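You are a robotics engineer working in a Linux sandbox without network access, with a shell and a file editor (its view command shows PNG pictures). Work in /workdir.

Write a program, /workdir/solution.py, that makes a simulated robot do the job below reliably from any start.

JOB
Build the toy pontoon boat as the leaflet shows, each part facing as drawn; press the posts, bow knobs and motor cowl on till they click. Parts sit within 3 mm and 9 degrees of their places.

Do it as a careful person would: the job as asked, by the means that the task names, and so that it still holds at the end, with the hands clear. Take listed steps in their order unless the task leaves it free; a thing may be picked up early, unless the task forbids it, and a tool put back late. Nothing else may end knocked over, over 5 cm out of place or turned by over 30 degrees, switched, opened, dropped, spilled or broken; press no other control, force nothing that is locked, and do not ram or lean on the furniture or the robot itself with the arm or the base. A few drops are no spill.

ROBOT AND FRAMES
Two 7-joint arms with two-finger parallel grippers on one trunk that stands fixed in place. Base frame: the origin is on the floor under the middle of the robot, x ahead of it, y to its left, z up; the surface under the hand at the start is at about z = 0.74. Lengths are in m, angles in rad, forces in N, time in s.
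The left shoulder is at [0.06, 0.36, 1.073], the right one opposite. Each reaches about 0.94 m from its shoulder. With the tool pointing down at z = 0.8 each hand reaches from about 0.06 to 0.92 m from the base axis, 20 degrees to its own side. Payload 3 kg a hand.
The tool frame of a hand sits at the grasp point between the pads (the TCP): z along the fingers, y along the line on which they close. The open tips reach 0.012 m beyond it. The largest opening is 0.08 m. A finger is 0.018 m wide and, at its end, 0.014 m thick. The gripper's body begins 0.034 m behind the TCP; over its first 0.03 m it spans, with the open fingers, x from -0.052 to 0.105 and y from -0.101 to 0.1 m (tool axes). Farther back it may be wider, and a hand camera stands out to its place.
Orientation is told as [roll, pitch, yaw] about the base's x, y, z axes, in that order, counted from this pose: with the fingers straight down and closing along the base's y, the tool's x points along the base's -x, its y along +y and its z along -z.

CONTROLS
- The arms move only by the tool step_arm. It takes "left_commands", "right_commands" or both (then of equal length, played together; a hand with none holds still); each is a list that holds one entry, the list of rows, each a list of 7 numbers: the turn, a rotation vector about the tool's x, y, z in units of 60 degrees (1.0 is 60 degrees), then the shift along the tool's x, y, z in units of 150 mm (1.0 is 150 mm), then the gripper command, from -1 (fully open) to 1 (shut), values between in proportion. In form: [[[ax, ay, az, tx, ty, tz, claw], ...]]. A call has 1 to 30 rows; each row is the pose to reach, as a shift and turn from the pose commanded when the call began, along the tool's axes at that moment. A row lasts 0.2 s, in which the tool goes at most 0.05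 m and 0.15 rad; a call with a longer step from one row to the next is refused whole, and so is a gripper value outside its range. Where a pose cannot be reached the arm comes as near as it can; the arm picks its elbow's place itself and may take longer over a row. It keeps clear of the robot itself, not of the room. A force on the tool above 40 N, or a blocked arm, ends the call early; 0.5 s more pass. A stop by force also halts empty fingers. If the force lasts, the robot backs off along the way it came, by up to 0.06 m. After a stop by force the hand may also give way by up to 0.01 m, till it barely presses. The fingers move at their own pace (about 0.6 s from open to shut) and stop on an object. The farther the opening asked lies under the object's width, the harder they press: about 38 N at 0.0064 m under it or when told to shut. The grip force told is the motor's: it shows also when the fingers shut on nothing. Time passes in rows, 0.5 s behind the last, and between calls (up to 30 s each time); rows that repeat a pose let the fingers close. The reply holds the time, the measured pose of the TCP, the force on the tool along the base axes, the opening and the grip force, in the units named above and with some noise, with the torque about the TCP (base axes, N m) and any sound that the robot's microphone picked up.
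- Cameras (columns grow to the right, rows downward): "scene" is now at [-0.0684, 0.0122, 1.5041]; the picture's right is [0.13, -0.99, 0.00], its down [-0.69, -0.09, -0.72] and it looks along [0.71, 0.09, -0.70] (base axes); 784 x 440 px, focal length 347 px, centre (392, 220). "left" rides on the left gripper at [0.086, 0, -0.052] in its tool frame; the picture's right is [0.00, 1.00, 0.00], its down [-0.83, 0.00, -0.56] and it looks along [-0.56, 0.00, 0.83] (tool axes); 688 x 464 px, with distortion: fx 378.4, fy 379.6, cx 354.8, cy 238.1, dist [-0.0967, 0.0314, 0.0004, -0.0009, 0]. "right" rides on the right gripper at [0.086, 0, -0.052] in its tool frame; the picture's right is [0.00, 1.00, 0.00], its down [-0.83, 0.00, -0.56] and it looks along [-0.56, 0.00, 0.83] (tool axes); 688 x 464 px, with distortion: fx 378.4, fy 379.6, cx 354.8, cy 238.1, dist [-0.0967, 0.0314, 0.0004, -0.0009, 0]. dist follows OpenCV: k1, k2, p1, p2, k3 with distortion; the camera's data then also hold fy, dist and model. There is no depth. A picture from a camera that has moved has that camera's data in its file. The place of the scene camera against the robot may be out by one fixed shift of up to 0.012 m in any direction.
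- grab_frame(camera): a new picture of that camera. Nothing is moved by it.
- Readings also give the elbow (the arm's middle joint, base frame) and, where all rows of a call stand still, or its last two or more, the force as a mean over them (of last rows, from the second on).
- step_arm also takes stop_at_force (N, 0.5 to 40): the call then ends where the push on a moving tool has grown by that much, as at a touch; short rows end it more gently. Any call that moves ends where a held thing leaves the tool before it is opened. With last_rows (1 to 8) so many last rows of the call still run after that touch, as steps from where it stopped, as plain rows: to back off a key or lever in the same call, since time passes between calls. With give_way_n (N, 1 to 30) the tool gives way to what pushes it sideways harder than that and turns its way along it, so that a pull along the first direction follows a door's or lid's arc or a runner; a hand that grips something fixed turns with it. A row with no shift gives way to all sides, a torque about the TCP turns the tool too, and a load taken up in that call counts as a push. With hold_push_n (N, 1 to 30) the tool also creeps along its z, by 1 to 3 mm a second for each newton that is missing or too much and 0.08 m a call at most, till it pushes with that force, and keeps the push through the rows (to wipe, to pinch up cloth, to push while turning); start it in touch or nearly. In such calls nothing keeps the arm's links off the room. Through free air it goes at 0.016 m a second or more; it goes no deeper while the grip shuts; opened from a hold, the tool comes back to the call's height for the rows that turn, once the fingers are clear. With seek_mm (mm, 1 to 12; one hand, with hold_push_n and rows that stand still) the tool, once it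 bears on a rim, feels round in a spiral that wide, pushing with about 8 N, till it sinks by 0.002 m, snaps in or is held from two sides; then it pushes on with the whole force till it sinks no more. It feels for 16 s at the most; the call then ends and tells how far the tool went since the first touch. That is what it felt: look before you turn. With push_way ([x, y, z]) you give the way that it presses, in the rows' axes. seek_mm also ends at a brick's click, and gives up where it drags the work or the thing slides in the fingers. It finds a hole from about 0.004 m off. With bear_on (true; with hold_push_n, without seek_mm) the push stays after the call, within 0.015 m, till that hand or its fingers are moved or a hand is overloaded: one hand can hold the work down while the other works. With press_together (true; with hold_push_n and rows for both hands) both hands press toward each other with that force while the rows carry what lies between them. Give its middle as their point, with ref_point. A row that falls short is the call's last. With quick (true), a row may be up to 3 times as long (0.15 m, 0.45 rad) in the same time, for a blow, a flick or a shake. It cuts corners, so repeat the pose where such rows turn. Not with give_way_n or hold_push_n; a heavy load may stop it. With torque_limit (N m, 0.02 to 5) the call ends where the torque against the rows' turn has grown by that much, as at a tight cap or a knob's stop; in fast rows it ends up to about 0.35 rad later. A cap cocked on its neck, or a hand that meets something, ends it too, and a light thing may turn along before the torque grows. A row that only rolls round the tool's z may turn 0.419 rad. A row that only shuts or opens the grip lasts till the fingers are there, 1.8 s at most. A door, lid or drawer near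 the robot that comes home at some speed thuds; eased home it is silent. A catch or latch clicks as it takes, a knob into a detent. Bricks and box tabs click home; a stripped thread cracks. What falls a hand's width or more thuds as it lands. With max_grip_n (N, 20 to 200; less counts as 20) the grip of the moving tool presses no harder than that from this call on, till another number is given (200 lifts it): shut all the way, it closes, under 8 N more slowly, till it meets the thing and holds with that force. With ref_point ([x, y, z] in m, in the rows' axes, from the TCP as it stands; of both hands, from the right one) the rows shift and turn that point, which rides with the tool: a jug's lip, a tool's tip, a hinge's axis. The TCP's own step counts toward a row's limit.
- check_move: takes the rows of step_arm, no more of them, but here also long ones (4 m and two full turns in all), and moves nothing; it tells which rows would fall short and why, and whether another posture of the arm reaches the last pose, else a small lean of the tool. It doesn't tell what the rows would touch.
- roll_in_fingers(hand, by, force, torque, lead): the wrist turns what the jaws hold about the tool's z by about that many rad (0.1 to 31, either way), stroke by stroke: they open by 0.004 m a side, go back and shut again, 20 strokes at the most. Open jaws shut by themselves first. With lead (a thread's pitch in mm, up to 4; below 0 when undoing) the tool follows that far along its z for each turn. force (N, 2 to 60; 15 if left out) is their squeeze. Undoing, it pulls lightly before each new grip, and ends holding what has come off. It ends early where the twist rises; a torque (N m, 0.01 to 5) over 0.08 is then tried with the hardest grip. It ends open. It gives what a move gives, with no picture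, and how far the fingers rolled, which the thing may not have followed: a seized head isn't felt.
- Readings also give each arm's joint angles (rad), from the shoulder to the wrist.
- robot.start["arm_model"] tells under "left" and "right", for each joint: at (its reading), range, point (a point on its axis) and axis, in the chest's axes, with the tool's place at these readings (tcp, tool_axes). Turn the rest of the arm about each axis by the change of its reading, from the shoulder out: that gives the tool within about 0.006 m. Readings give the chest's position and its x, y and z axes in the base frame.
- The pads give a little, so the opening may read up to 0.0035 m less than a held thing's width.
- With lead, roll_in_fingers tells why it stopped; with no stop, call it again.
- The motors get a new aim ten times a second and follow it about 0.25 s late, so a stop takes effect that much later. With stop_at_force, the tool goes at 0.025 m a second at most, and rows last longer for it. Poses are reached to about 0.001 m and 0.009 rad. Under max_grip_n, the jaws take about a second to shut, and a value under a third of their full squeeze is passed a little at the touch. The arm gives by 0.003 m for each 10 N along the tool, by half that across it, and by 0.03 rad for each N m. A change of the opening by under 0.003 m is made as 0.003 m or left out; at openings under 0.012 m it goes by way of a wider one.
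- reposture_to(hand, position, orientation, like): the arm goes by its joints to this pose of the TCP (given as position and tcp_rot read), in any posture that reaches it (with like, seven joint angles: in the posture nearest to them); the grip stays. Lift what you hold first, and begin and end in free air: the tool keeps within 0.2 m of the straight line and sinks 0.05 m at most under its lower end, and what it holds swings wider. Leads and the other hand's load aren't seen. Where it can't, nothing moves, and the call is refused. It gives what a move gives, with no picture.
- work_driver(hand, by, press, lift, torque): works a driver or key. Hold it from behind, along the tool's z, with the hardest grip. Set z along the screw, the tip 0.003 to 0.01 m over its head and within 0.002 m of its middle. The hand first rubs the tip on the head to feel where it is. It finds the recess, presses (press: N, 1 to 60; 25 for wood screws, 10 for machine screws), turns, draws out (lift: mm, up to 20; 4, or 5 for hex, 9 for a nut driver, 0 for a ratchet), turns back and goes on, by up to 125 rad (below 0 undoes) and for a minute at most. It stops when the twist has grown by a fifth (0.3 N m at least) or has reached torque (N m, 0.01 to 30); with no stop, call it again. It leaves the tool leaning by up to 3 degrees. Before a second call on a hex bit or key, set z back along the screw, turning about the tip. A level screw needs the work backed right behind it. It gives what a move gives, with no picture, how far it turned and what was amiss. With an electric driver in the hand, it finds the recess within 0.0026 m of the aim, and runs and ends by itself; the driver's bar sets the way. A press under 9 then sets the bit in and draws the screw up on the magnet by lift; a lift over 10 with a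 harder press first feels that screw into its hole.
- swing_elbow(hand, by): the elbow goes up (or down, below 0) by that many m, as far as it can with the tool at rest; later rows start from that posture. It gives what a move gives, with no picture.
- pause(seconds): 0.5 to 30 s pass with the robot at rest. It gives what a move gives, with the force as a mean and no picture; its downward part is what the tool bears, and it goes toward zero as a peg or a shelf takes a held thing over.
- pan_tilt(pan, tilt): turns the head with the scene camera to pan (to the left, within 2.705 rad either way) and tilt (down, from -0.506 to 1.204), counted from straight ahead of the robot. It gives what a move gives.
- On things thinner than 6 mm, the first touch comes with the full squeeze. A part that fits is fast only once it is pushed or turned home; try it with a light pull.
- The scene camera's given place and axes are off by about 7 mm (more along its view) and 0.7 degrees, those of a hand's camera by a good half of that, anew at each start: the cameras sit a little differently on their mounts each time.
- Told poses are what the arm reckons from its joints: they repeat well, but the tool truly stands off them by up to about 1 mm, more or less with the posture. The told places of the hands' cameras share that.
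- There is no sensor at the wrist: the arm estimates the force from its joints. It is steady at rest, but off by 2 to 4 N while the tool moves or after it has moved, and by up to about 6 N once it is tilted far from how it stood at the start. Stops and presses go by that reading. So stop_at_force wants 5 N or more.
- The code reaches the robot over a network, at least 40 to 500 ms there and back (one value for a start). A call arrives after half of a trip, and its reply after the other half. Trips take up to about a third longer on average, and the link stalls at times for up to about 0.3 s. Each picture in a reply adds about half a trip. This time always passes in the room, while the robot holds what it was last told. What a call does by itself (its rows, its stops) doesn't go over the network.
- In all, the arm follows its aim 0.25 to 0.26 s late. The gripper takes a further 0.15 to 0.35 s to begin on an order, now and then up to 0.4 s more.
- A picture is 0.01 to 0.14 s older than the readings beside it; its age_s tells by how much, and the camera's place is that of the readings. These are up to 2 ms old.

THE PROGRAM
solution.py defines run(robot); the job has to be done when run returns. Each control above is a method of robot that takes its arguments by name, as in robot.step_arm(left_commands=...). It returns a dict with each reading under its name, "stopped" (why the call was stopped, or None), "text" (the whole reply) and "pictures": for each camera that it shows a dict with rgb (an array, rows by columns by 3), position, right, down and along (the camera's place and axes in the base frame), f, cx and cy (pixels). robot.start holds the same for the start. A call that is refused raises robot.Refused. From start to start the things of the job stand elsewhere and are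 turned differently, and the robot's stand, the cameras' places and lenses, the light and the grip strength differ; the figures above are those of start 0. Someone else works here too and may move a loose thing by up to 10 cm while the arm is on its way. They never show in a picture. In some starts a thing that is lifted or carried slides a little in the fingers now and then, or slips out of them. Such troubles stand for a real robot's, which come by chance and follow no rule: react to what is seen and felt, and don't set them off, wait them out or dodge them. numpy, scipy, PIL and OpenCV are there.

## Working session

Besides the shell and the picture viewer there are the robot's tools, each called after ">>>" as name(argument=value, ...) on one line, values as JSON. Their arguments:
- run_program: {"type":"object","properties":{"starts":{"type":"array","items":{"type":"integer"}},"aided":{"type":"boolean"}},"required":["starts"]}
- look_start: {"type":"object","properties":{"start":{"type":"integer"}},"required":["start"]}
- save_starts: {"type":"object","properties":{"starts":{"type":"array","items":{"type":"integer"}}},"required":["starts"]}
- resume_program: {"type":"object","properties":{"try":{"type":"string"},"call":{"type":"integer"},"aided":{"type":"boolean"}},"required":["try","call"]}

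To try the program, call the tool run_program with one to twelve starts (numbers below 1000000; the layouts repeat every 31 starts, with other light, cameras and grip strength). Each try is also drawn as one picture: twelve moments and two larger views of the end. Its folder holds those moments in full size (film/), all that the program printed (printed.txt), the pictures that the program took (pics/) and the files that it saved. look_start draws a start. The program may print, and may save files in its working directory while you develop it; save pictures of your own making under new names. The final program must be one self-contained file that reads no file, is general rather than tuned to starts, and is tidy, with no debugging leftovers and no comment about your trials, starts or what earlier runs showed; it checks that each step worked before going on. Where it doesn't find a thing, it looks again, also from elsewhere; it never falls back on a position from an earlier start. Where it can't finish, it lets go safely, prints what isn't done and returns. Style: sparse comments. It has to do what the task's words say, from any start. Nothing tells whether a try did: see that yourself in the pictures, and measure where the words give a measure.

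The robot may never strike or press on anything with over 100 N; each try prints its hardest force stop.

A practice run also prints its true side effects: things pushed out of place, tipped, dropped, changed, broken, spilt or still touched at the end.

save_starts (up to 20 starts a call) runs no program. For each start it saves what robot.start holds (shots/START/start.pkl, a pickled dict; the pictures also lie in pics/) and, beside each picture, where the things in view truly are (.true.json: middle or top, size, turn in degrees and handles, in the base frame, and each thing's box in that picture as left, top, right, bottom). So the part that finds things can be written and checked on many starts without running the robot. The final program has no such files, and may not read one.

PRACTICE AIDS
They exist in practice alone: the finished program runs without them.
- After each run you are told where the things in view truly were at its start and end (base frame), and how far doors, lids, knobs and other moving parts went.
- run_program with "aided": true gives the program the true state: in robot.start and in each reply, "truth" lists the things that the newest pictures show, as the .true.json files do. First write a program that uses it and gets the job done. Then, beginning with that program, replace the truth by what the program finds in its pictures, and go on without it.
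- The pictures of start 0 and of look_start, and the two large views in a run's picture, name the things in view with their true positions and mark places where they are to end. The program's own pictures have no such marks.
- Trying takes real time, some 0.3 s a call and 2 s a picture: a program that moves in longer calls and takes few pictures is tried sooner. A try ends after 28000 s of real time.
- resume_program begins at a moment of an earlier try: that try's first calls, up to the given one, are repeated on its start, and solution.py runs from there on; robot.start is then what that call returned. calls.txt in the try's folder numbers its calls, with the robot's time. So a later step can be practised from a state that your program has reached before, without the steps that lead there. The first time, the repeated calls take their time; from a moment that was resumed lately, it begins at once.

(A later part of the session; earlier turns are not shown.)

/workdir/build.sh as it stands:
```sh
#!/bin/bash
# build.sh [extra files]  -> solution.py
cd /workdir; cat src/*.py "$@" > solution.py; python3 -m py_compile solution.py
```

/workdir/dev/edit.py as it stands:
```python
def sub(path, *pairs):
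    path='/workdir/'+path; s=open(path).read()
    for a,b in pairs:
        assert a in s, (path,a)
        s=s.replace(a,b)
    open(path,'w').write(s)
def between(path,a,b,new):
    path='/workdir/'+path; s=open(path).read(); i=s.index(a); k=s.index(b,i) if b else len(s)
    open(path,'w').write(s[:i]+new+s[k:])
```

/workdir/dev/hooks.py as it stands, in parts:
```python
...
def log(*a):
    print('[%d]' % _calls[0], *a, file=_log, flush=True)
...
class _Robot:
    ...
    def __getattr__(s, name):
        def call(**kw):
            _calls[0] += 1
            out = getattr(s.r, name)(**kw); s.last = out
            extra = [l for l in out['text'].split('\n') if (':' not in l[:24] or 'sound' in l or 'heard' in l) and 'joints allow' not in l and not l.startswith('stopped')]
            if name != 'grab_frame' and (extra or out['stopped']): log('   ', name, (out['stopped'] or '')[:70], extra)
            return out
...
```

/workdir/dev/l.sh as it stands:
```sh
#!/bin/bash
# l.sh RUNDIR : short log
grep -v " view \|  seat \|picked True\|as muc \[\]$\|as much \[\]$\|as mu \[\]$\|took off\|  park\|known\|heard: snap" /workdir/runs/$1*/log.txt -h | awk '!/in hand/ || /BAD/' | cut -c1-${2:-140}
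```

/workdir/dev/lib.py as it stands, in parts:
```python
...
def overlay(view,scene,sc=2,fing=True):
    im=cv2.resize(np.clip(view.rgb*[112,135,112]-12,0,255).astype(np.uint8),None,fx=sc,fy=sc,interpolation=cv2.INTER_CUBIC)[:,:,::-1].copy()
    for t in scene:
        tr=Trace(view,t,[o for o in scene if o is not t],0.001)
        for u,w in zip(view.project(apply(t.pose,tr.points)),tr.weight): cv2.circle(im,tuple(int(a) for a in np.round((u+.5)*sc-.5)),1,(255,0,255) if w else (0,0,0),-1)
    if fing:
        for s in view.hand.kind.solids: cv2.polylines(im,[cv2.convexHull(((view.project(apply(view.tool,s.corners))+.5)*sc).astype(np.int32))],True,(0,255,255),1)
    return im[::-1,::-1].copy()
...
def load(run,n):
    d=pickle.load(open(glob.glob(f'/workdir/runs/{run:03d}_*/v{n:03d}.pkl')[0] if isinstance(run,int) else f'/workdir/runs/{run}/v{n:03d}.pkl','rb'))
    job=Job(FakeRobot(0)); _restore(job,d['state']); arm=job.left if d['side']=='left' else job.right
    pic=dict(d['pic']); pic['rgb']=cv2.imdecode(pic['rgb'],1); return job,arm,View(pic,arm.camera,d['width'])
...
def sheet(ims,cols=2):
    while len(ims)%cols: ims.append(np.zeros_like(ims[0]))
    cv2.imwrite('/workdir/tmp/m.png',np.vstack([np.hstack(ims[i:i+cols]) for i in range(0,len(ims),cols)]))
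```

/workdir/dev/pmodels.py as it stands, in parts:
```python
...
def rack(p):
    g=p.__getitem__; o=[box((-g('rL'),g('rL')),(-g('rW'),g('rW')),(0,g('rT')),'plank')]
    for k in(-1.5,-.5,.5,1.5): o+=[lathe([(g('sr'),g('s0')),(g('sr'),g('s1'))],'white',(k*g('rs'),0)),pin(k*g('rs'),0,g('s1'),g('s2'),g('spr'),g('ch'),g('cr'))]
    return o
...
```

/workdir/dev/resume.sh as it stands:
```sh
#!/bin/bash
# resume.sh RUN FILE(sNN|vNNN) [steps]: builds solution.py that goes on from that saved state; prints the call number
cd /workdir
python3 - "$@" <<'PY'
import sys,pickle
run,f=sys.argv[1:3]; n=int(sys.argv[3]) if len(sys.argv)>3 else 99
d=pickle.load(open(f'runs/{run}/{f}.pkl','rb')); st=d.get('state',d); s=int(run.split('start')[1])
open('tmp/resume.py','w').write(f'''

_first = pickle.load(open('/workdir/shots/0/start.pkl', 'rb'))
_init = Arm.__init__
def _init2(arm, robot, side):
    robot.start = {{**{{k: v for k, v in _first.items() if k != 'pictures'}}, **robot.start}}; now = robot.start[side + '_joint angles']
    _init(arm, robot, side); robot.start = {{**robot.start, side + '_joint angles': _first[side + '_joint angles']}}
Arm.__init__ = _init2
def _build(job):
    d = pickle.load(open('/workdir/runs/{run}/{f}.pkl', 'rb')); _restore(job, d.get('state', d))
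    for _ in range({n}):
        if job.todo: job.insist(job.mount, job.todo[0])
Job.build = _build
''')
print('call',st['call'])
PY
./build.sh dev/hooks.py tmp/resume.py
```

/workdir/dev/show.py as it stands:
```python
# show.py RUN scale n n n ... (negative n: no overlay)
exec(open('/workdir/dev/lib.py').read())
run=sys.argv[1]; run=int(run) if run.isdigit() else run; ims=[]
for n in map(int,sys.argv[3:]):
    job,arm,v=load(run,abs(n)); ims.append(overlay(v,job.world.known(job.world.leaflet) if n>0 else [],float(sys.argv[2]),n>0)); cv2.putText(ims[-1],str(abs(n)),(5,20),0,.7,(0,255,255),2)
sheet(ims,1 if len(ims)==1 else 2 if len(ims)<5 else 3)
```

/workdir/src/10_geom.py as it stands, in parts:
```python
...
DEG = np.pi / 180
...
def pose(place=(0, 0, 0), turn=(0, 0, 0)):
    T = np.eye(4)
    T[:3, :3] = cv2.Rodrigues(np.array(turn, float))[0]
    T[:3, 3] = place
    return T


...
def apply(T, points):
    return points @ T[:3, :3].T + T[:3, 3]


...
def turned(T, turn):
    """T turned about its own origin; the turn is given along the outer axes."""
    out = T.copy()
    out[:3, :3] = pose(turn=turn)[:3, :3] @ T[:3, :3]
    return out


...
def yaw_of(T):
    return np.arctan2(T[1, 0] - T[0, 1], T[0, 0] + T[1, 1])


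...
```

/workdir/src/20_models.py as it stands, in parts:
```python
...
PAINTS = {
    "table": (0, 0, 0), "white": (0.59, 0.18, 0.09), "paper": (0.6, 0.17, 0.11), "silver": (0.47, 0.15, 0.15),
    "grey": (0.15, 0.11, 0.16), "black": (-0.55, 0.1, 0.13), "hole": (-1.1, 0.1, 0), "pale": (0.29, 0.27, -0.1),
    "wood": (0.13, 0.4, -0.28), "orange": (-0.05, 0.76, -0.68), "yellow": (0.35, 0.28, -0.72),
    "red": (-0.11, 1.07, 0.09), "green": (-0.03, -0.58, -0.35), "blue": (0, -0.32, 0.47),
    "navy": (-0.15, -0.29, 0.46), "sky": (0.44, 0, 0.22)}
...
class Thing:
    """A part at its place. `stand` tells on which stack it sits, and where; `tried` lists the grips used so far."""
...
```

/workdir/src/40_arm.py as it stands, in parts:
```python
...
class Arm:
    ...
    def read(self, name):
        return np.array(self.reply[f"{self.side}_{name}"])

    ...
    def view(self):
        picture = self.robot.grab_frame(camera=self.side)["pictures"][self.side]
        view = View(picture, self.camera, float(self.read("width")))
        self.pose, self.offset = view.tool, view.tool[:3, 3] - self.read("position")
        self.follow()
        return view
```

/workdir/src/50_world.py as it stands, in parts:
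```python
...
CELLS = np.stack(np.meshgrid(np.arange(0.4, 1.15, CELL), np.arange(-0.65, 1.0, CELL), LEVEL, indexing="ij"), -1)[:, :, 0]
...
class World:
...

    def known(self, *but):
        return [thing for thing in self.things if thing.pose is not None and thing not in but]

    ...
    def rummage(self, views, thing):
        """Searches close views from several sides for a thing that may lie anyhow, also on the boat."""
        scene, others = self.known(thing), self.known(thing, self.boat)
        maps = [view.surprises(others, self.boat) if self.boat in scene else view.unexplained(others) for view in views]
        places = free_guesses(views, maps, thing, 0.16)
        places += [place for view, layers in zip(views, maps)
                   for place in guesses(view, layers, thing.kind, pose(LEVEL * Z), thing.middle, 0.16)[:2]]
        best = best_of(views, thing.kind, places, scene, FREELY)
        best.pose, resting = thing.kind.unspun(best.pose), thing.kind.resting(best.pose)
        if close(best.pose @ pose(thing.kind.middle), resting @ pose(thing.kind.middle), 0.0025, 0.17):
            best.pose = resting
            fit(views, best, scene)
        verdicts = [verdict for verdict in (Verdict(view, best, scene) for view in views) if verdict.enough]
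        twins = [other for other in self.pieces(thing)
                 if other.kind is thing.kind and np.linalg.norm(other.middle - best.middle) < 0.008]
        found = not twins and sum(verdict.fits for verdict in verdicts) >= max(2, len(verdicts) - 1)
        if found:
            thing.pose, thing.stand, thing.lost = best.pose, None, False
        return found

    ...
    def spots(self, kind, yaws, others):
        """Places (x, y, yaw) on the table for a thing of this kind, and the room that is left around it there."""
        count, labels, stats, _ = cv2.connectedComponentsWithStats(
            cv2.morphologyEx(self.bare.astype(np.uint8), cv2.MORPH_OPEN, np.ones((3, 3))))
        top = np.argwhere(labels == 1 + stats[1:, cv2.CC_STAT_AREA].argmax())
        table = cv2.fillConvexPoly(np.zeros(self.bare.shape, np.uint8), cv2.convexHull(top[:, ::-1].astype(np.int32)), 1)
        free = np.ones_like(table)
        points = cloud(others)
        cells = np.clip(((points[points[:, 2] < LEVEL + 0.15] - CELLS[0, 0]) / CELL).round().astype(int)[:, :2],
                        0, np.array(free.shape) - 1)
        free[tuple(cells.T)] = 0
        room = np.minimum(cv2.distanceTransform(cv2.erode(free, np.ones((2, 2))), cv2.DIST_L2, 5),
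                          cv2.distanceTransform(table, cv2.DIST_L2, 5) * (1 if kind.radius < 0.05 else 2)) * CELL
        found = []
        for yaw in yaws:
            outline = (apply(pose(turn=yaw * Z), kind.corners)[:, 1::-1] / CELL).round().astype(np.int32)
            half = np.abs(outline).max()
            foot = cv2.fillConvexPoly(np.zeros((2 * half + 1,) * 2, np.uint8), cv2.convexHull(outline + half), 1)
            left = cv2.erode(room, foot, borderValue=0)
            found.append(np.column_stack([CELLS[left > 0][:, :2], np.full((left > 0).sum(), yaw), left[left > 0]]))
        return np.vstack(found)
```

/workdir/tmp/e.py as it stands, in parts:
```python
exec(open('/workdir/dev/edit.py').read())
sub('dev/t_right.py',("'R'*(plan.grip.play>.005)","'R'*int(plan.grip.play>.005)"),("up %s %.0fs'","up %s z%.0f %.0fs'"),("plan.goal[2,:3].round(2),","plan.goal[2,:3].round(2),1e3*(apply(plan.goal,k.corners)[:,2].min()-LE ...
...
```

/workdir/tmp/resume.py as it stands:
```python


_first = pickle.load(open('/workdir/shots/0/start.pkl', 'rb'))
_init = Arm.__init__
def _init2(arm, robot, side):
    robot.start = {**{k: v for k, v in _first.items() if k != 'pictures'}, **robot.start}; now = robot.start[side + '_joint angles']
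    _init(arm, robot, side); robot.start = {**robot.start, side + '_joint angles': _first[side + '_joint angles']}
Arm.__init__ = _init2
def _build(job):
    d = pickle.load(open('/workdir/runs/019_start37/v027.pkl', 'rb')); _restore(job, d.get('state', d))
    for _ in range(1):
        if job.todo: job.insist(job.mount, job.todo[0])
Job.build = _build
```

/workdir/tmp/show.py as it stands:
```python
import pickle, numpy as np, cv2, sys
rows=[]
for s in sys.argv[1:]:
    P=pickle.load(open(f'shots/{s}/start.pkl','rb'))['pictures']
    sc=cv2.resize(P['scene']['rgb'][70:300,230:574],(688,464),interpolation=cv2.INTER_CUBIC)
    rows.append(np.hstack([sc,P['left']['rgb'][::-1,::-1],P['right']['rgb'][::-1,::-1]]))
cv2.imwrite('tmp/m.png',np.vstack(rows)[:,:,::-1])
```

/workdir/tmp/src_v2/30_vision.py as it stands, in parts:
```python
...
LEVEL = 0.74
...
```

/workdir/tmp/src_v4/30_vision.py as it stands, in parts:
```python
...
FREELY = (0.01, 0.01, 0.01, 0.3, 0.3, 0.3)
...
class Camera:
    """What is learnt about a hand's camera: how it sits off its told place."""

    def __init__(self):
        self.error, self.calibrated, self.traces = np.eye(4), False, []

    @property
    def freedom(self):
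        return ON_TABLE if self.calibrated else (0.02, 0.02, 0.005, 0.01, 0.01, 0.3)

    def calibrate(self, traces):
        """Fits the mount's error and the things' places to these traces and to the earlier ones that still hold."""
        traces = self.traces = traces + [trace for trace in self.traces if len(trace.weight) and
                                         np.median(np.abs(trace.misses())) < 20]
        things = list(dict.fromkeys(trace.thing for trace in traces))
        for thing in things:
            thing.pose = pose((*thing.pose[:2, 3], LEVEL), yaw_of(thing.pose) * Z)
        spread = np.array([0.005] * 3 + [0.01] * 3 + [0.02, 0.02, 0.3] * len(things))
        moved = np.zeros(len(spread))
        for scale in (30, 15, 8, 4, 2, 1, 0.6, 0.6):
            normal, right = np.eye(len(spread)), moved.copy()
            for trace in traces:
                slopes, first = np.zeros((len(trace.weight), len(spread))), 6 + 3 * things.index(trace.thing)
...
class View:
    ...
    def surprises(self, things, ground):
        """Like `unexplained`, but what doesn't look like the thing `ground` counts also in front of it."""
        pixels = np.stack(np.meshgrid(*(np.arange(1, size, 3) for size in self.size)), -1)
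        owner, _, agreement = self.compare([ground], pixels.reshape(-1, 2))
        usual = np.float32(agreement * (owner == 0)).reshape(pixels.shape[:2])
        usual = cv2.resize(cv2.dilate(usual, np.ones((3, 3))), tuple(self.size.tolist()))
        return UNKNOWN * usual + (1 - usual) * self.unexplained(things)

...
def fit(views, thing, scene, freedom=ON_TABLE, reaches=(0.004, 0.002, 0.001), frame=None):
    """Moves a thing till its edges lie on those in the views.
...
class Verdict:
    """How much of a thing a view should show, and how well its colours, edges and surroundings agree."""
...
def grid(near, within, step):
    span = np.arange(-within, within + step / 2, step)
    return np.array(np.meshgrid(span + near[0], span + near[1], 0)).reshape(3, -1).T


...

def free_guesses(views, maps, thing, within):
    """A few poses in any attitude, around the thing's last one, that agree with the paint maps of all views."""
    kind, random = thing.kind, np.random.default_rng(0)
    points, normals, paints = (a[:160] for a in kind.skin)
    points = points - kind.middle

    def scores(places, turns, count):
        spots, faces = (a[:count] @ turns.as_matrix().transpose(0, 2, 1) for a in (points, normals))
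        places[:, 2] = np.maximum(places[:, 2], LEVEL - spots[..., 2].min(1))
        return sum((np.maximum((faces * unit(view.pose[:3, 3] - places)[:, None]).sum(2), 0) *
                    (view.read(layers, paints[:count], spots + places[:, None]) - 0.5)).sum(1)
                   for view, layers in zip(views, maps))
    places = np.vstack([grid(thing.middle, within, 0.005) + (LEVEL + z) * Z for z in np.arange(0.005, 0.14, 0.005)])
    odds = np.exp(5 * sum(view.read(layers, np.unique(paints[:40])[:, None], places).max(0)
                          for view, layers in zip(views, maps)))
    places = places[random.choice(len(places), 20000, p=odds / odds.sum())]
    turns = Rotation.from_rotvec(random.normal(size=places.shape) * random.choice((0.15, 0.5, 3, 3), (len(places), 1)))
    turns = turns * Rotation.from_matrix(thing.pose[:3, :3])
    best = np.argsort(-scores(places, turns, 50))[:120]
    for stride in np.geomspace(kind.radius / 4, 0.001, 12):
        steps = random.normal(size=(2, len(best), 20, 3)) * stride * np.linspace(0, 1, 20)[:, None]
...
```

View /workdir/runs/021_start37/film.png

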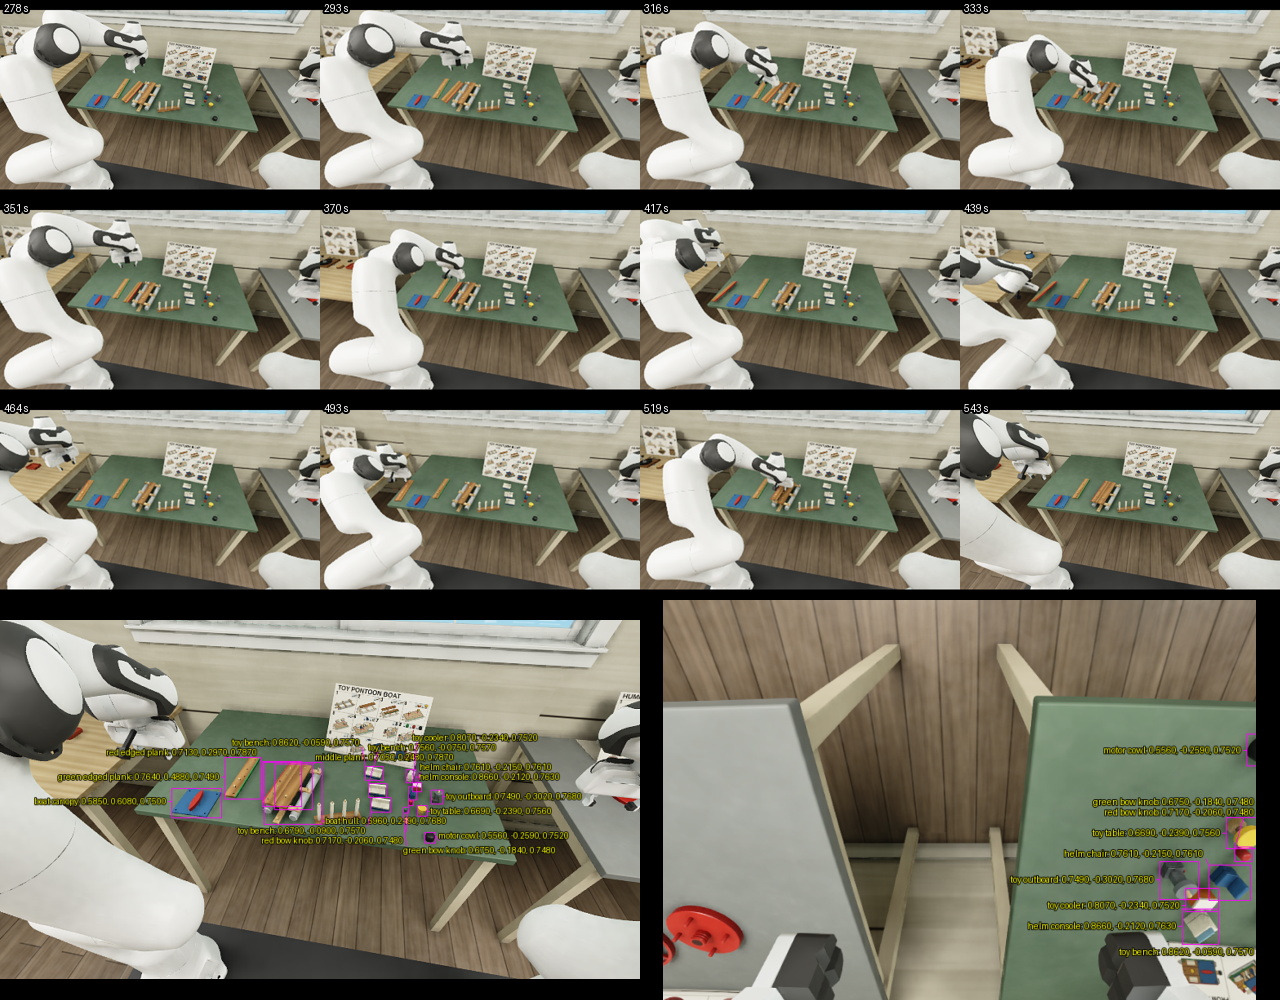

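```bash
cd /workdir && sed -n '122,128p;168,174p' runs/021_start37/calls.txt | cut -c1-260; grep "picked\|took" runs/021_start37/log.txt | cut -c1-150; ls runs/021_start37/film | head -3; for r in runs/01[4-9]_*; do grep -h -B1 "slipped out" $r/log.txt | grep -v TROUBLE | grep -v "^--" | cut -c1-130 | sed "s|^|$r |"; done
```

```text
122 325.7 s step_arm
123 326.9 s step_arm
124 329.3 s step_arm
125 331.4 s step_arm
126 333.0 s step_arm
127 334.5 s step_arm
128 338.4 s step_arm
168 447.6 s step_arm
169 450.2 s step_arm
170 452.4 s step_arm
171 454.0 s step_arm
172 457.2 s step_arm
173 458.4 s step_arm
174 464.1 s step_arm
[125]    took off by [ 0.22 -0.   -0.03] z 758.6
[147]    took off by [-0.1  -0.   -0.37] z 757.0
[148]    picked True w 47.8 [-1.4 -0.8 -2. ]
[170]    took off by [-0.01 -0.    0.39] z 756.9
[171]    picked True w 48.1 [ 1.2  2.3 -1.6]
[191]    took off by [ 0.02  0.   -0.03] z 740.6
[192]    picked True w 48.3 [-0.5 -0.9 -2. ]
00_278s.png
01_293s.png
02_316s.png
runs/015_start3 [121]     step_arm stopped in row 4 (left hand): the held thing left the tool; the comman []
runs/015_start3 [185]     step_arm stopped in row 16 (right hand): the held thing left the tool; the comm []
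runs/015_start3 [324]     step_arm stopped in row 11 (right hand): the held thing left the tool; the comm []
runs/016_start7 [297]     step_arm stopped in row 4 (right hand): the held thing left the tool; the comma []
runs/016_start7 [337]     step_arm stopped in row 5 (left hand): the held thing left the tool; the comman []
runs/019_start33 [250]     step_arm stopped in row 6 (left hand): the held thing left the tool; the comman []
runs/019_start36 [219]     step_arm stopped in row 7 (left hand): the held thing left the tool; the comman []
runs/019_start37 [105]     step_arm stopped in row 16 (left hand): the held thing left the tool; the comma []
```

```bash
cd /workdir && cat > tmp/e1.py <<'EOF'
exec(open('/workdir/dev/edit.py').read())
sub('dev/hooks.py',("log('   ', name, (out['stopped'] or '')[:70], extra)","log('   ', name, (out['stopped'] or '')[:70], *([out['left_width'], out['right_width'], out['left_position'], out['right_position']] if 'left the tool' in (out['stopped'] or '') else []), extra)"))
EOF
python3 tmp/e1.py; sed -n '/slipped/,+8p' runs/019_start33/log.txt | cut -c1-170 | head -10
```

```text
[250] TROUBLE the bench has slipped out
[251] STEP 5 bench
[251] HUNT bench
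[253] view 53 left [652.5  73.4 928.2] q [ 0.46  0.49 -0.01  1.77  0.01  0.89 -1.48] w 80.1 cpu 101
[255] view 54 left [651.   70.7 928.5] q [ 0.76  0.52 -0.35  1.76  0.22  0.91  0.49] w 80.1 cpu 102
[258] view 55 left [655.1  71.1 927.3] q [ 0.18  0.51  0.31  1.76 -0.19  0.9  -3.25] w 80.1 cpu 103
[258]    rummaged 55 5 bench True [586.  47. 757.] [0.   1.   0.05] 0.79/0.77 0.87/0.87 0.79/0.79
[258] TROUBLE there is no way to move the bench
[259] STEP 5 bench
```

```bash
cd /workdir && dev/resume.sh 019_start33 v053 1
```

```text
call 253
```

>>> resume_program(try="019_start33", call=253)

```text
start 33: the program ran to its end; ended at 1726 s after 451 calls; force stops 0; side effects: none; picture: runs/022_start33/film.png
truly, at the start (base frame, m): boat hull middle [0.803, 0.179, 0.768], turned -86.0 degrees; middle plank middle [0.746, 0.408, 0.749], turned -5.0 degrees; red edged plank middle [0.757, 0.625, 0.749], turned 16.0 degrees; green edged plank middle [0.658, 0.496, 0.749], turned -3.0 degrees; toy bench middle [0.675, -0.064, 0.757], turned -58.0 degrees; toy bench middle [0.638, 0.024, 0.757], turned -100.0 degrees; toy bench middle [0.756, -0.117, 0.757], turned -102.0 degrees; helm console middle [0.849, -0.106, 0.763], turned -78.0 degrees; helm chair middle [0.648, -0.137, 0.761], turned -92.0 degrees; toy table middle [0.746, -0.233, 0.756], turned -67.0 degrees; toy cooler middle [0.867, -0.285, 0.752], turned -93.0 degrees; toy outboard middle [0.765, -0.298, 0.768], turned -69.0 degrees; boat canopy middle [0.626, 0.238, 0.75], turned 2.0 degrees; motor cowl middle [0.671, -0.269, 0.752], turned -117.0 degrees; red bow knob middle [0.579, -0.111, 0.748], turned -62.0 degrees; green bow knob middle [0.547, -0.151, 0.748],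 turned -114.0 degrees
truly, at the end (base frame, m): boat hull middle [0.679, 0.217, 0.768], turned -35.0 degrees; middle plank middle [0.686, 0.212, 0.787], turned -35.0 degrees; red edged plank middle [0.715, 0.253, 0.787], turned -35.0 degrees; green edged plank middle [0.657, 0.171, 0.787], turned -35.0 degrees; toy bench middle [0.675, -0.064, 0.757], turned -58.0 degrees; toy bench middle [0.587, 0.049, 0.757], turned -86.0 degrees; toy bench middle [0.756, -0.117, 0.757], turned -102.0 degrees; helm console middle [0.849, -0.106, 0.763], turned -78.0 degrees; helm chair middle [0.648, -0.137, 0.761], turned -92.0 degrees; toy table middle [0.733, 0.179, 0.803], turned 73.0 degrees; toy cooler middle [0.62, 0.258, 0.799], turned 145.0 degrees; toy outboard middle [0.765, -0.298, 0.768], turned -69.0 degrees; boat canopy middle [0.605, 0.742, 0.75], turned -90.0 degrees; motor cowl middle [0.671, -0.269, 0.752], turned -117.0 degrees; red bow knob middle [0.579, -0.111, 0.748], turned -62.0 degrees; green bow knob middle [0.547, -0.151, 0.748], turned -114.0 degrees
Stopped, as the post is nowhere to be seen. Not mounted: bench, bench, bench, helm chair, helm console, outboard, green bow knob, red bow knob, motor cowl, post, post, post, post, canopy.
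```

```bash
cd /workdir && dev/l.sh 022_start33 170 | head -50; grep -n " view " runs/022_start33/log.txt | head -24 | cut -c1-60
```

```text
[253] STEP 5 bench
[253] HUNT bench
[260]    rummaged 3 5 bench True [586.  48. 757.] [0.   1.   0.05] 0.78/0.79 0.87/0.86 0.78/0.80
[260]    obstacle post [558. 111. 790.]
[260] pick post left at [558. 111. 748.] yaw 94 cost 1.65 lean 0 open 29 grip [ 0.  0. 65.] to [745. 390. 740.] -120  
[281]    obstacle post [561.  65. 790.]
[281] pick post left at [561.  65. 748.] yaw 94 cost 1.80 lean 0 open 29 grip [ 0.  0. 65.] to [600. 450. 740.] -120  
[284]    picked False w 28.6 [-0.1  2.6  0.2]
[284] HUNT post
[291]    rummaged 10 14 post False [560.  65. 790.] [0. 0. 1.] 0.72/0.19 0.50/0.19 0.42/0.15
[320] TROUBLE the post is nowhere to be seen
[321] STEP 5 bench
[321] HUNT post
[328]    rummaged 26 14 post False [560.  65. 790.] [0. 0. 1.] 0.39/0.07 0.51/0.20 0.36/0.18
[357]    obstacle post [560.  65. 790.]
[357] pick post left at [560.  65. 748.] yaw 93 cost 1.80 lean 0 open 29 grip [ 0.  0. 65.] to [600. 450. 740.] 30  
[360]    picked False w 29.7 [ 0.8  1.6 -0.6]
[360] HUNT post
[367]    rummaged 43 14 post False [560.  67. 790.] [0. 0. 1.] 0.73/0.18 0.54/0.27 0.39/0.12
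[397] TROUBLE the post is nowhere to be seen
[398] STEP 5 bench
[398] HUNT post
[405]    rummaged 59 14 post False [560.  67. 790.] [0. 0. 1.] 0.39/0.17 0.51/0.23 0.33/0.15
[433]    obstacle post [560.  67. 790.]
[433] pick post left at [560.  67. 748.] yaw 94 cost 1.79 lean 0 open 29 grip [ 0.  0. 65.] to [600. 450. 740.] 30  
[436]    picked False w 28.8 [0.3 0.7 0.6]
[436] HUNT post
[443]    rummaged 76 14 post False [561.  67. 790.] [0. 0. 1.] 0.73/0.12 0.54/0.25 0.36/0.10
[472] TROUBLE the post is nowhere to be seen
[473] STEP 5 bench
[473] HUNT post
[480]    rummaged 92 14 post False [561.  67. 790.] [0. 0. 1.] 0.40/0.16 0.52/0.26 0.38/0.12
[509]    obstacle post [561.  67. 790.]
[509] pick post left at [561.  67. 748.] yaw 94 cost 1.79 lean 0 open 29 grip [ 0.  0. 65.] to [600. 450. 740.] 120  
[513]    picked False w 28.8 [1.3 1.2 0.1]
[513] HUNT post
[520]    rummaged 109 14 post False [561.  66. 790.] [0. 0. 1.] 0.69/0.25 0.52/0.35 0.40/0.19
[550] TROUBLE the post is nowhere to be seen
[551] STEP 5 bench
[551] HUNT post
[558]    rummaged 125 14 post False [561.  66. 790.] [0. 0. 1.] 0.35/0.06 0.51/0.26 0.31/0.17
[586]    obstacle post [561.  66. 790.]
[586] pick post left at [561.  66. 748.] yaw 93 cost 1.99 lean 0 open 22 grip [ 0.  0. 65.] to [600. 450. 740.] 30  
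[589]    picked False w 22.1 [ 1.1  1.2 -0.1]
[589] HUNT post
[596]    rummaged 142 14 post False [560.  66. 790.] [0. 0. 1.] 0.72/0.21 0.53/0.28 0.42/0.18
[625] TROUBLE the post is nowhere to be seen
[626] STEP 5 bench
[626] HUNT post
[633]    rummaged 158 14 post False [560.  66. 790.] [0. 0. 1.] 0.41/0.13 0.52/0.25 0.38/0.15
3:[255] view 1 left [652.3  72.3 928.1] q [ 0.46  0.49 -0.01
4:[257] view 2 left [651.3  70.5 928.3] q [ 0.76  0.52 -0.35
5:[260] view 3 left [655.7  71.  927.2] q [ 0.17  0.52  0.31
9:[262] view 4 left [557.  113.6 903.6] q [ 0.33  0.26  0.13
10:[267] view 5 left [556.9 110.9 847.4] q [ 0.38  0.38  0.0
13:[276] view 6 left [742.4 388.6 868.6] q [ 0.22  0.68 -0.3
17:[283] view 7 left [565.1  66.4 903.8] q [ 0.3   0.34  0.2
20:[286] view 8 left [559.7  66.1 930.1] q [ 0.34  0.28  0.2
21:[288] view 9 left [558.4  63.2 930.7] q [ 0.62  0.28 -0.0
22:[291] view 10 left [562.8  64.7 929.5] q [ 0.1   0.31  0.
24:[294] view 11 left [ 618.   152.2 1058.8] q [ 0.28  0.01 
25:[296] view 12 left [ 600.3  519.5 1040.1] q [-0.05  0.13 
26:[298] view 13 left [ 641.8  618.4 1019.8] q [-0.07  0.34 
27:[300] view 14 left [679.8 300.1 909.3] q [ 0.33  0.43 -0.
28:[302] view 15 left [678.6 302.3 910.2] q [ 0.1   0.42 -0.
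29:[304] view 16 left [682.2 301.1 909.3] q [-0.12  0.44  0.
30:[306] view 17 left [681.6 298.6 910.1] q [-0.35  0.47  0.
33:[310] view 18 right [ 639.9 -119.7 1040. ] q [ 0.11  0.13
34:[312] view 19 right [ 599.6 -160.4 1000.9] q [ 0.03  0.28
35:[314] view 20 right [ 720.2 -170.   910. ] q [ 0.22  0.6 
36:[316] view 21 right [ 720.  -170.6  910.2] q [-0.01  0.63
37:[318] view 22 right [ 720.4 -170.1  910.3] q [-0.22  0.7 
38:[320] view 23 right [ 720.6 -169.6  909.9] q [-0.38  0.8 
42:[323] view 24 right [560.6  66.2 930.3] q [-0.14  0.79  1
```

```bash
cd /workdir && timeout 100 python3 dev/show.py 022_start33 1 4 7 8 -9
```

```text
(no output)
```

View /workdir/tmp/m.png

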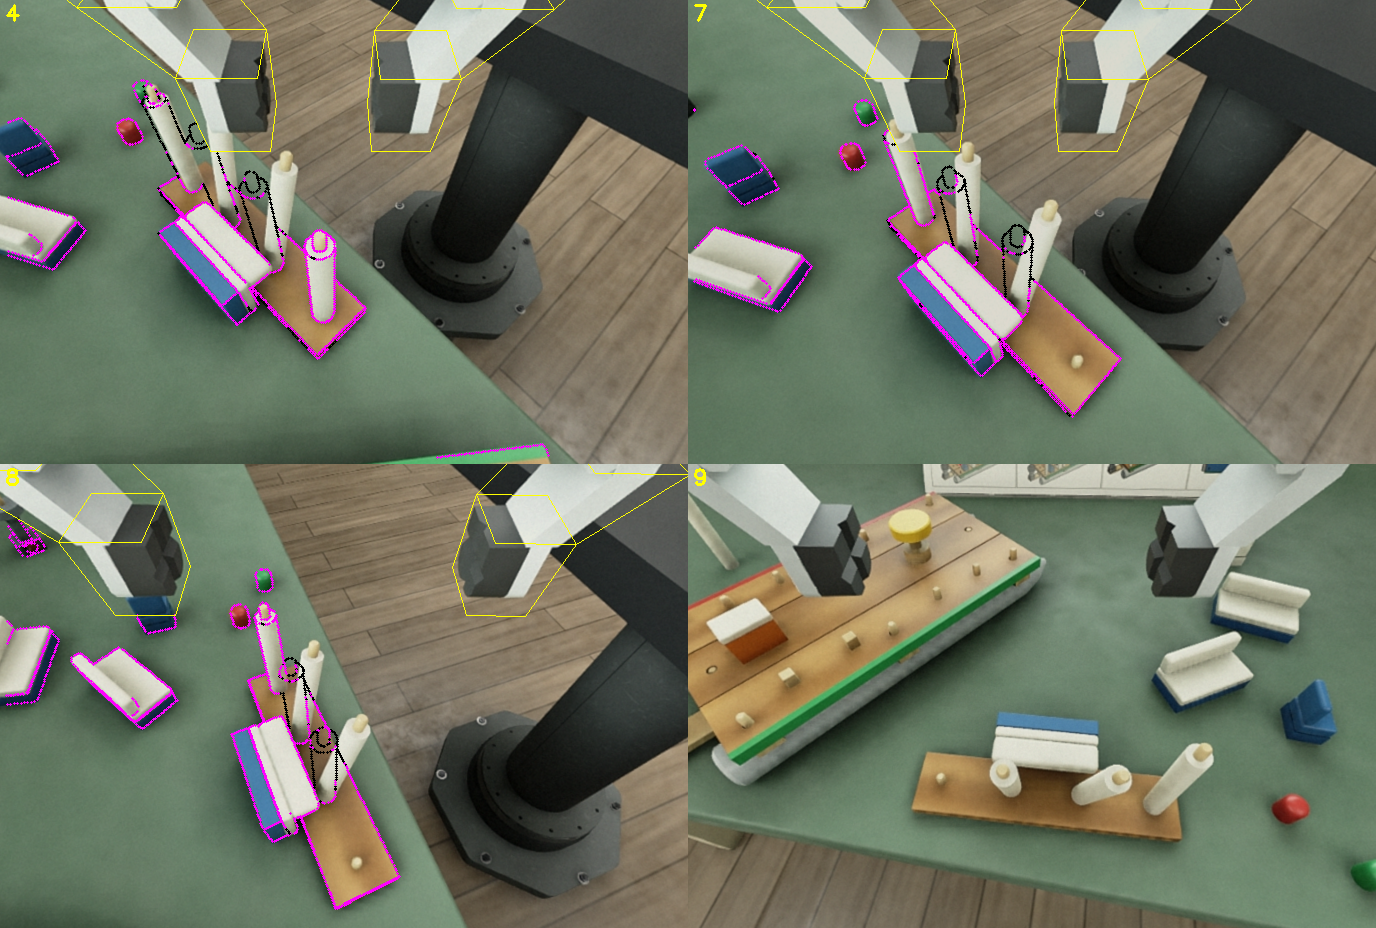

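```bash
cd /workdir && cat > tmp/t.py <<'EOF'
exec(open('/workdir/dev/lib.py').read())
job,arm,v=load('022_start33',10); w=job.world
views=[load('022_start33',n)[2] for n in (8,9,10)]
t=w.things[14]; print(t.kind.name,t.middle, [(k.name,s[:3,3]) for k,s in w.rack.pieces])
scene, others = w.known(t), w.known(t, w.boat)
maps = [view.surprises(others, w.boat) for view in views]
for p in free_guesses(views,maps,t,0.16):
    s=Thing(t.kind,p); m0=s.middle; fit(views,s,scene,FREELY,(0.005,0.003,0.001))
    print((m0*1e3).round(),p[2,:3].round(2),'->',(s.middle*1e3).round(),s.pose[:3,2].round(2),' '.join('%.2f/%.2f/%d'%(v.colour,v.edges,v.fits) for v in (Verdict(view,s,scene) for view in views)))
for tilt in [(0,0),(0,-.2),(.2,0),(-.2,0),(0,.2)]:
    s=Thing(t.kind,turned(t.pose,(*tilt,0))); fit(views,s,scene,FREELY,(0.008,0.005,0.003,0.001))
    print(tilt,'->',(s.middle*1e3).round(),s.pose[:3,2].round(2),' '.join('%.2f/%.2f/%d'%(v.colour,v.edges,v.fits) for v in (Verdict(view,s,scene) for view in views)))
EOF
timeout 200 python3 tmp/t.py
```

```text
post [0.56  0.065 0.79 ] [('post rack', array([0., 0., 0.])), ('post', array([-0.069,  0.   ,  0.008])), ('post', array([-0.023,  0.   ,  0.008]))]
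[475. 153. 777.] [-0.52 -0.35  0.78] -> [478. 153. 781.] [-0.23  0.57  0.79] 0.62/0.28/0 0.95/0.02/0 0.91/0.10/0
[474. 167. 783.] [-0.   -0.16  0.99] -> [473. 169. 784.] [-0.17  0.04  0.99] 0.92/0.10/0 0.90/0.08/0 0.84/0.08/0
[473. 167. 782.] [-0.12 -0.14  0.98] -> [471. 168. 783.] [-0.17  0.06  0.98] 0.91/0.10/0 0.90/0.00/0 0.84/0.12/0
[504.  76. 838.] [-0.1  -0.57  0.81] -> [500.  75. 838.] [-0.48 -0.3   0.82] 0.99/0.14/0 0.48/0.13/0 0.84/0.13/0
[474. 155. 779.] [0.3  0.44 0.85] -> [473. 156. 777.] [-0.12  0.5   0.86] 0.68/0.26/0 0.95/0.04/0 0.88/0.09/0
[505.  70. 840.] [-0.39 -0.42  0.82] -> [503.  71. 838.] [-0.53  0.16  0.83] 0.98/0.19/0 0.44/0.08/0 0.86/0.15/0
[509.  71. 854.] [-0.56 -0.48  0.67] -> [511.  72. 852.] [-0.62  0.4   0.68] 0.98/0.46/0 0.37/0.15/0 0.82/0.15/0
[499.  70. 825.] [-0.33 -0.32  0.89] -> [500.  69. 824.] [-0.47  0.04  0.88] 0.96/0.17/0 0.50/0.15/0 0.91/0.08/0
[461. 167. 779.] [-0.04 -0.51  0.86] -> [461. 166. 780.] [-0.48 -0.04  0.87] 0.88/0.13/0 0.97/0.09/0 0.86/0.10/0
[473. 158. 780.] [-0.35 -0.17  0.92] -> [472. 157. 777.] [-0.05  0.43  0.9 ] 0.68/0.24/0 0.96/0.08/0 0.90/0.05/0
(0, 0) -> [558.  66. 790.] [0.08 0.01 1.  ] 0.76/0.20/0 0.48/0.26/0 0.43/0.18/0
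(0, -0.2) -> [550.  65. 791.] [-0.26 -0.02  0.97] 0.90/0.93/1 0.86/0.91/1 0.85/0.93/1
(0.2, 0) -> [561.  60. 792.] [-0.   -0.15  0.99] 0.61/0.32/0 0.48/0.24/0 0.46/0.30/0
(-0.2, 0) -> [560.  75. 792.] [-0.    0.22  0.98] 0.41/0.23/0 0.43/0.24/0 0.25/0.16/0
(0, 0.2) -> [564.  68. 788.] [0.17 0.   0.98] 0.53/0.20/0 0.50/0.20/0 0.46/0.16/0
```

```bash
cd /workdir && cat > tmp/e1.py <<'EOF'
exec(open('/workdir/dev/edit.py').read())
sub('src/30_vision.py',
('''def free_guesses(views, maps, thing, within):
    """A few poses in any attitude, around the thing's last one, that agree with the paint maps of all views."""''',
'''def free_guesses(views, maps, thing, ground):
    """A few poses in any attitude, above these points of the table, that agree with the paint maps of all views."""'''),
('''np.vstack([grid(thing.middle, within, 0.005) + (LEVEL + z) * Z for z in np.arange(0.005, 0.14, 0.005)])''',
 '''np.vstack([ground + z * Z for z in np.arange(0.005, 0.14, 0.005)])'''))
sub('src/50_world.py',
('''        places = free_guesses(views, maps, thing, 0.16)
''','''        distances = np.linalg.norm(CELLS[self.table] - thing.middle, axis=1)
        places = free_guesses(views, maps, thing, CELLS[self.table][distances < distances.min() + 0.16])
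        places += [turned(thing.pose, apply(pose(turn=yaw * DEG * Z), 0.22 * X)) for yaw in range(0, 360, 45) if thing.stand]
'''),
('''    def known(self, *but):''','''    @property
    def table(self):
        """Which cells are on the table."""
        _, labels, stats, _ = cv2.connectedComponentsWithStats(
            cv2.morphologyEx(self.bare.astype(np.uint8), cv2.MORPH_OPEN, np.ones((3, 3))))
        top = np.argwhere(labels == 1 + stats[1:, cv2.CC_STAT_AREA].argmax())
        return cv2.fillConvexPoly(np.zeros(labels.shape, np.uint8), cv2.convexHull(top[:, ::-1].astype(np.int32)), 1) > 0

    def known(self, *but):'''))
between('src/50_world.py','''        count, labels, stats, _ = cv2''','''        free = np.ones_like''','''        table = self.table.astype(np.uint8)
''')
EOF
python3 tmp/e1.py; cat > tmp/t.py <<'EOF'
exec(open('/workdir/dev/lib.py').read())
for run,ns,i in (('022_start33',(8,9,10),14),('022_start33',(1,2,3),5),('020_start37',(1,2,3),4)):
    job,arm,v=load(run,ns[-1]); w=job.world
    views=[load(run,n)[2] for n in ns]; t=w.things[i]; t0=time.time()
    print(w.rummage(views,t),t.kind.name,t.middle,t.pose[:3,2],'%.0fs'%(time.time()-t0))
EOF
timeout 200 python3 tmp/t.py; dev/resume.sh 019_start33 v053 2
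```

```text
True post [0.55  0.065 0.791] [-0.259 -0.018  0.966] 5s
False bench [0.653 0.072 0.862] [-0.005  0.004  1.   ] 6s
True red edged plank [0.73  0.377 0.75 ] [ 0.108  0.391 -0.914] 12s
call 253
```

```bash
cd /workdir && cat > tmp/t.py <<'EOF'
exec(open('/workdir/dev/lib.py').read())
run,ns,i='022_start33',(1,2,3),5
job,arm,v=load(run,ns[-1]); w=job.world
views=[load(run,n)[2] for n in ns]; t=w.things[i]
scene, others = w.known(t), w.known(t, w.boat)
maps = [view.surprises(others, w.boat) for view in views]
d=np.linalg.norm(CELLS[w.table]-t.middle,axis=1)
for p in free_guesses(views,maps,t,CELLS[w.table][d<d.min()+.16]):
    s=Thing(t.kind,p); m0=s.middle; fit(views,s,scene,FREELY,(0.005,0.003,0.001))
    print((m0*1e3).round(),p[2,:3].round(2),'->',(s.middle*1e3).round(),s.pose[2,:3].round(2),'%.0f'%(yaw_of(s.pose)/DEG),' '.join('%.2f/%.2f/%d'%(v.colour,v.edges,v.fits) for v in (Verdict(view,s,scene) for view in views)))
ims=[]
for view,m in zip(views,maps):
    ims.append(np.clip(np.dstack([m[list(PAINTS).index('navy')],m[list(PAINTS).index('white')],m[list(PAINTS).index('white')]])*255,0,255).astype(np.uint8)[::-1,::-1])
ims.append(overlay(views[1],[],1))
sheet(ims)
EOF
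timeout 200 python3 tmp/t.py; ls dev; cat dev/t_rum.py
```

```text
[525.  48. 797.] [ 0.04 -0.18  0.98] -> [526.  50. 799.] [0.06 0.01 1.  ] -50 0.79/0.18/0 0.00/0.00/0 0.37/0.09/0
[537.  52. 811.] [-0.   -0.43  0.9 ] -> [535.  51. 810.] [ 0.1  -0.22  0.97] -45 0.80/0.12/0 0.00/0.00/0 0.38/0.12/0
[515.  50. 789.] [-0.03 -0.23  0.97] -> [519.  52. 791.] [-0.01 -0.34  0.94] -45 0.80/0.13/0 0.00/0.00/0 0.42/0.07/0
[544.  57. 826.] [ 0.07 -0.48  0.87] -> [544.  58. 829.] [ 0.11 -0.46  0.88] -44 0.80/0.13/0 0.00/0.00/0 0.36/0.12/0
[521.  57. 802.] [-0.16 -0.54  0.83] -> [522.  58. 803.] [-0.18 -0.56  0.81] -51 0.82/0.15/0 0.00/0.00/0 0.37/0.06/0
[511.  33. 774.] [ 0.13 -0.48  0.87] -> [512.  33. 777.] [ 0.05 -0.24  0.97] -97 0.84/0.31/0 0.00/0.00/0 0.39/0.15/0
[522.  38. 779.] [ 0.23 -0.29  0.93] -> [517.  37. 778.] [ 0.17 -0.19  0.97] -88 0.86/0.18/0 0.00/0.00/0 0.42/0.13/0
[549.  44. 827.] [-0.41 -0.24  0.88] -> [548.  46. 833.] [-0.32 -0.18  0.93] -25 0.70/0.18/0 0.93/0.18/0 0.32/0.09/0
[515.  34. 777.] [ 0.39 -0.69  0.61] -> [512.  35. 777.] [ 0.42 -0.66  0.62] -79 0.92/0.20/0 0.00/0.00/0 0.33/0.13/0
[567.  40. 826.] [0.15 0.15 0.98] -> [567.  40. 824.] [0.18 0.18 0.97] -97 0.67/0.11/0 0.86/0.37/0 0.45/0.09/0
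base.py
col.py
col2.py
edit.py
ex1.py
ex2.py
ex3.py
ex4.py
ex5.py
ex6.py
hooks.py
l.sh
lib.py
m1.py
m2.py
m3.py
measure.py
pmodels.py
resume.sh
show.py
t_duel.py
t_fa.py
t_fing.py
t_leaf.py
t_plan.py
t_right.py
t_rum.py
t_search.py
t_slip.py
t_surv.py
t_tri.py
t_verd.py
t_yard.py
# t_rum.py RUN thing-index|name last-view [more views...] : rummage offline
exec(open('/workdir/dev/lib.py').read())
def rum(run,ns,key,at=None):
    L=[load(run,n) for n in ns]; job=L[-1][0]; w=job.world; views=[l[2] for l in L]
    t=w.things[key] if isinstance(key,int) else [t for t in w.things if t.kind.name==key][0]
    if at is not None: t.pose=shifted(t.pose,np.array(at)-t.middle)
    t0=time.time(); ok=w.rummage(views,t)
    print(run,ns[-1],t.kind.name,ok,(t.middle*1e3).round(),t.pose[2,:3].round(2),' '.join('%.2f/%.2f'%(v.colour,v.edges) for v in (Verdict(v,t,w.known(t)) for v in views)),'%.0fs'%(time.time()-t0),flush=True)
    return w,t,views
if sys.argv[0].endswith('t_rum.py'):
    rum('015_start9',[34,35,36],'red edged plank',(.705,.319,.81))
    j,a,v=load('015_start3',73); i=[i for i,t in enumerate(j.world.things) if t.lost][0]
    w,t,views=rum('015_start3',[73,74,75],i,(.8,0,.81))
```

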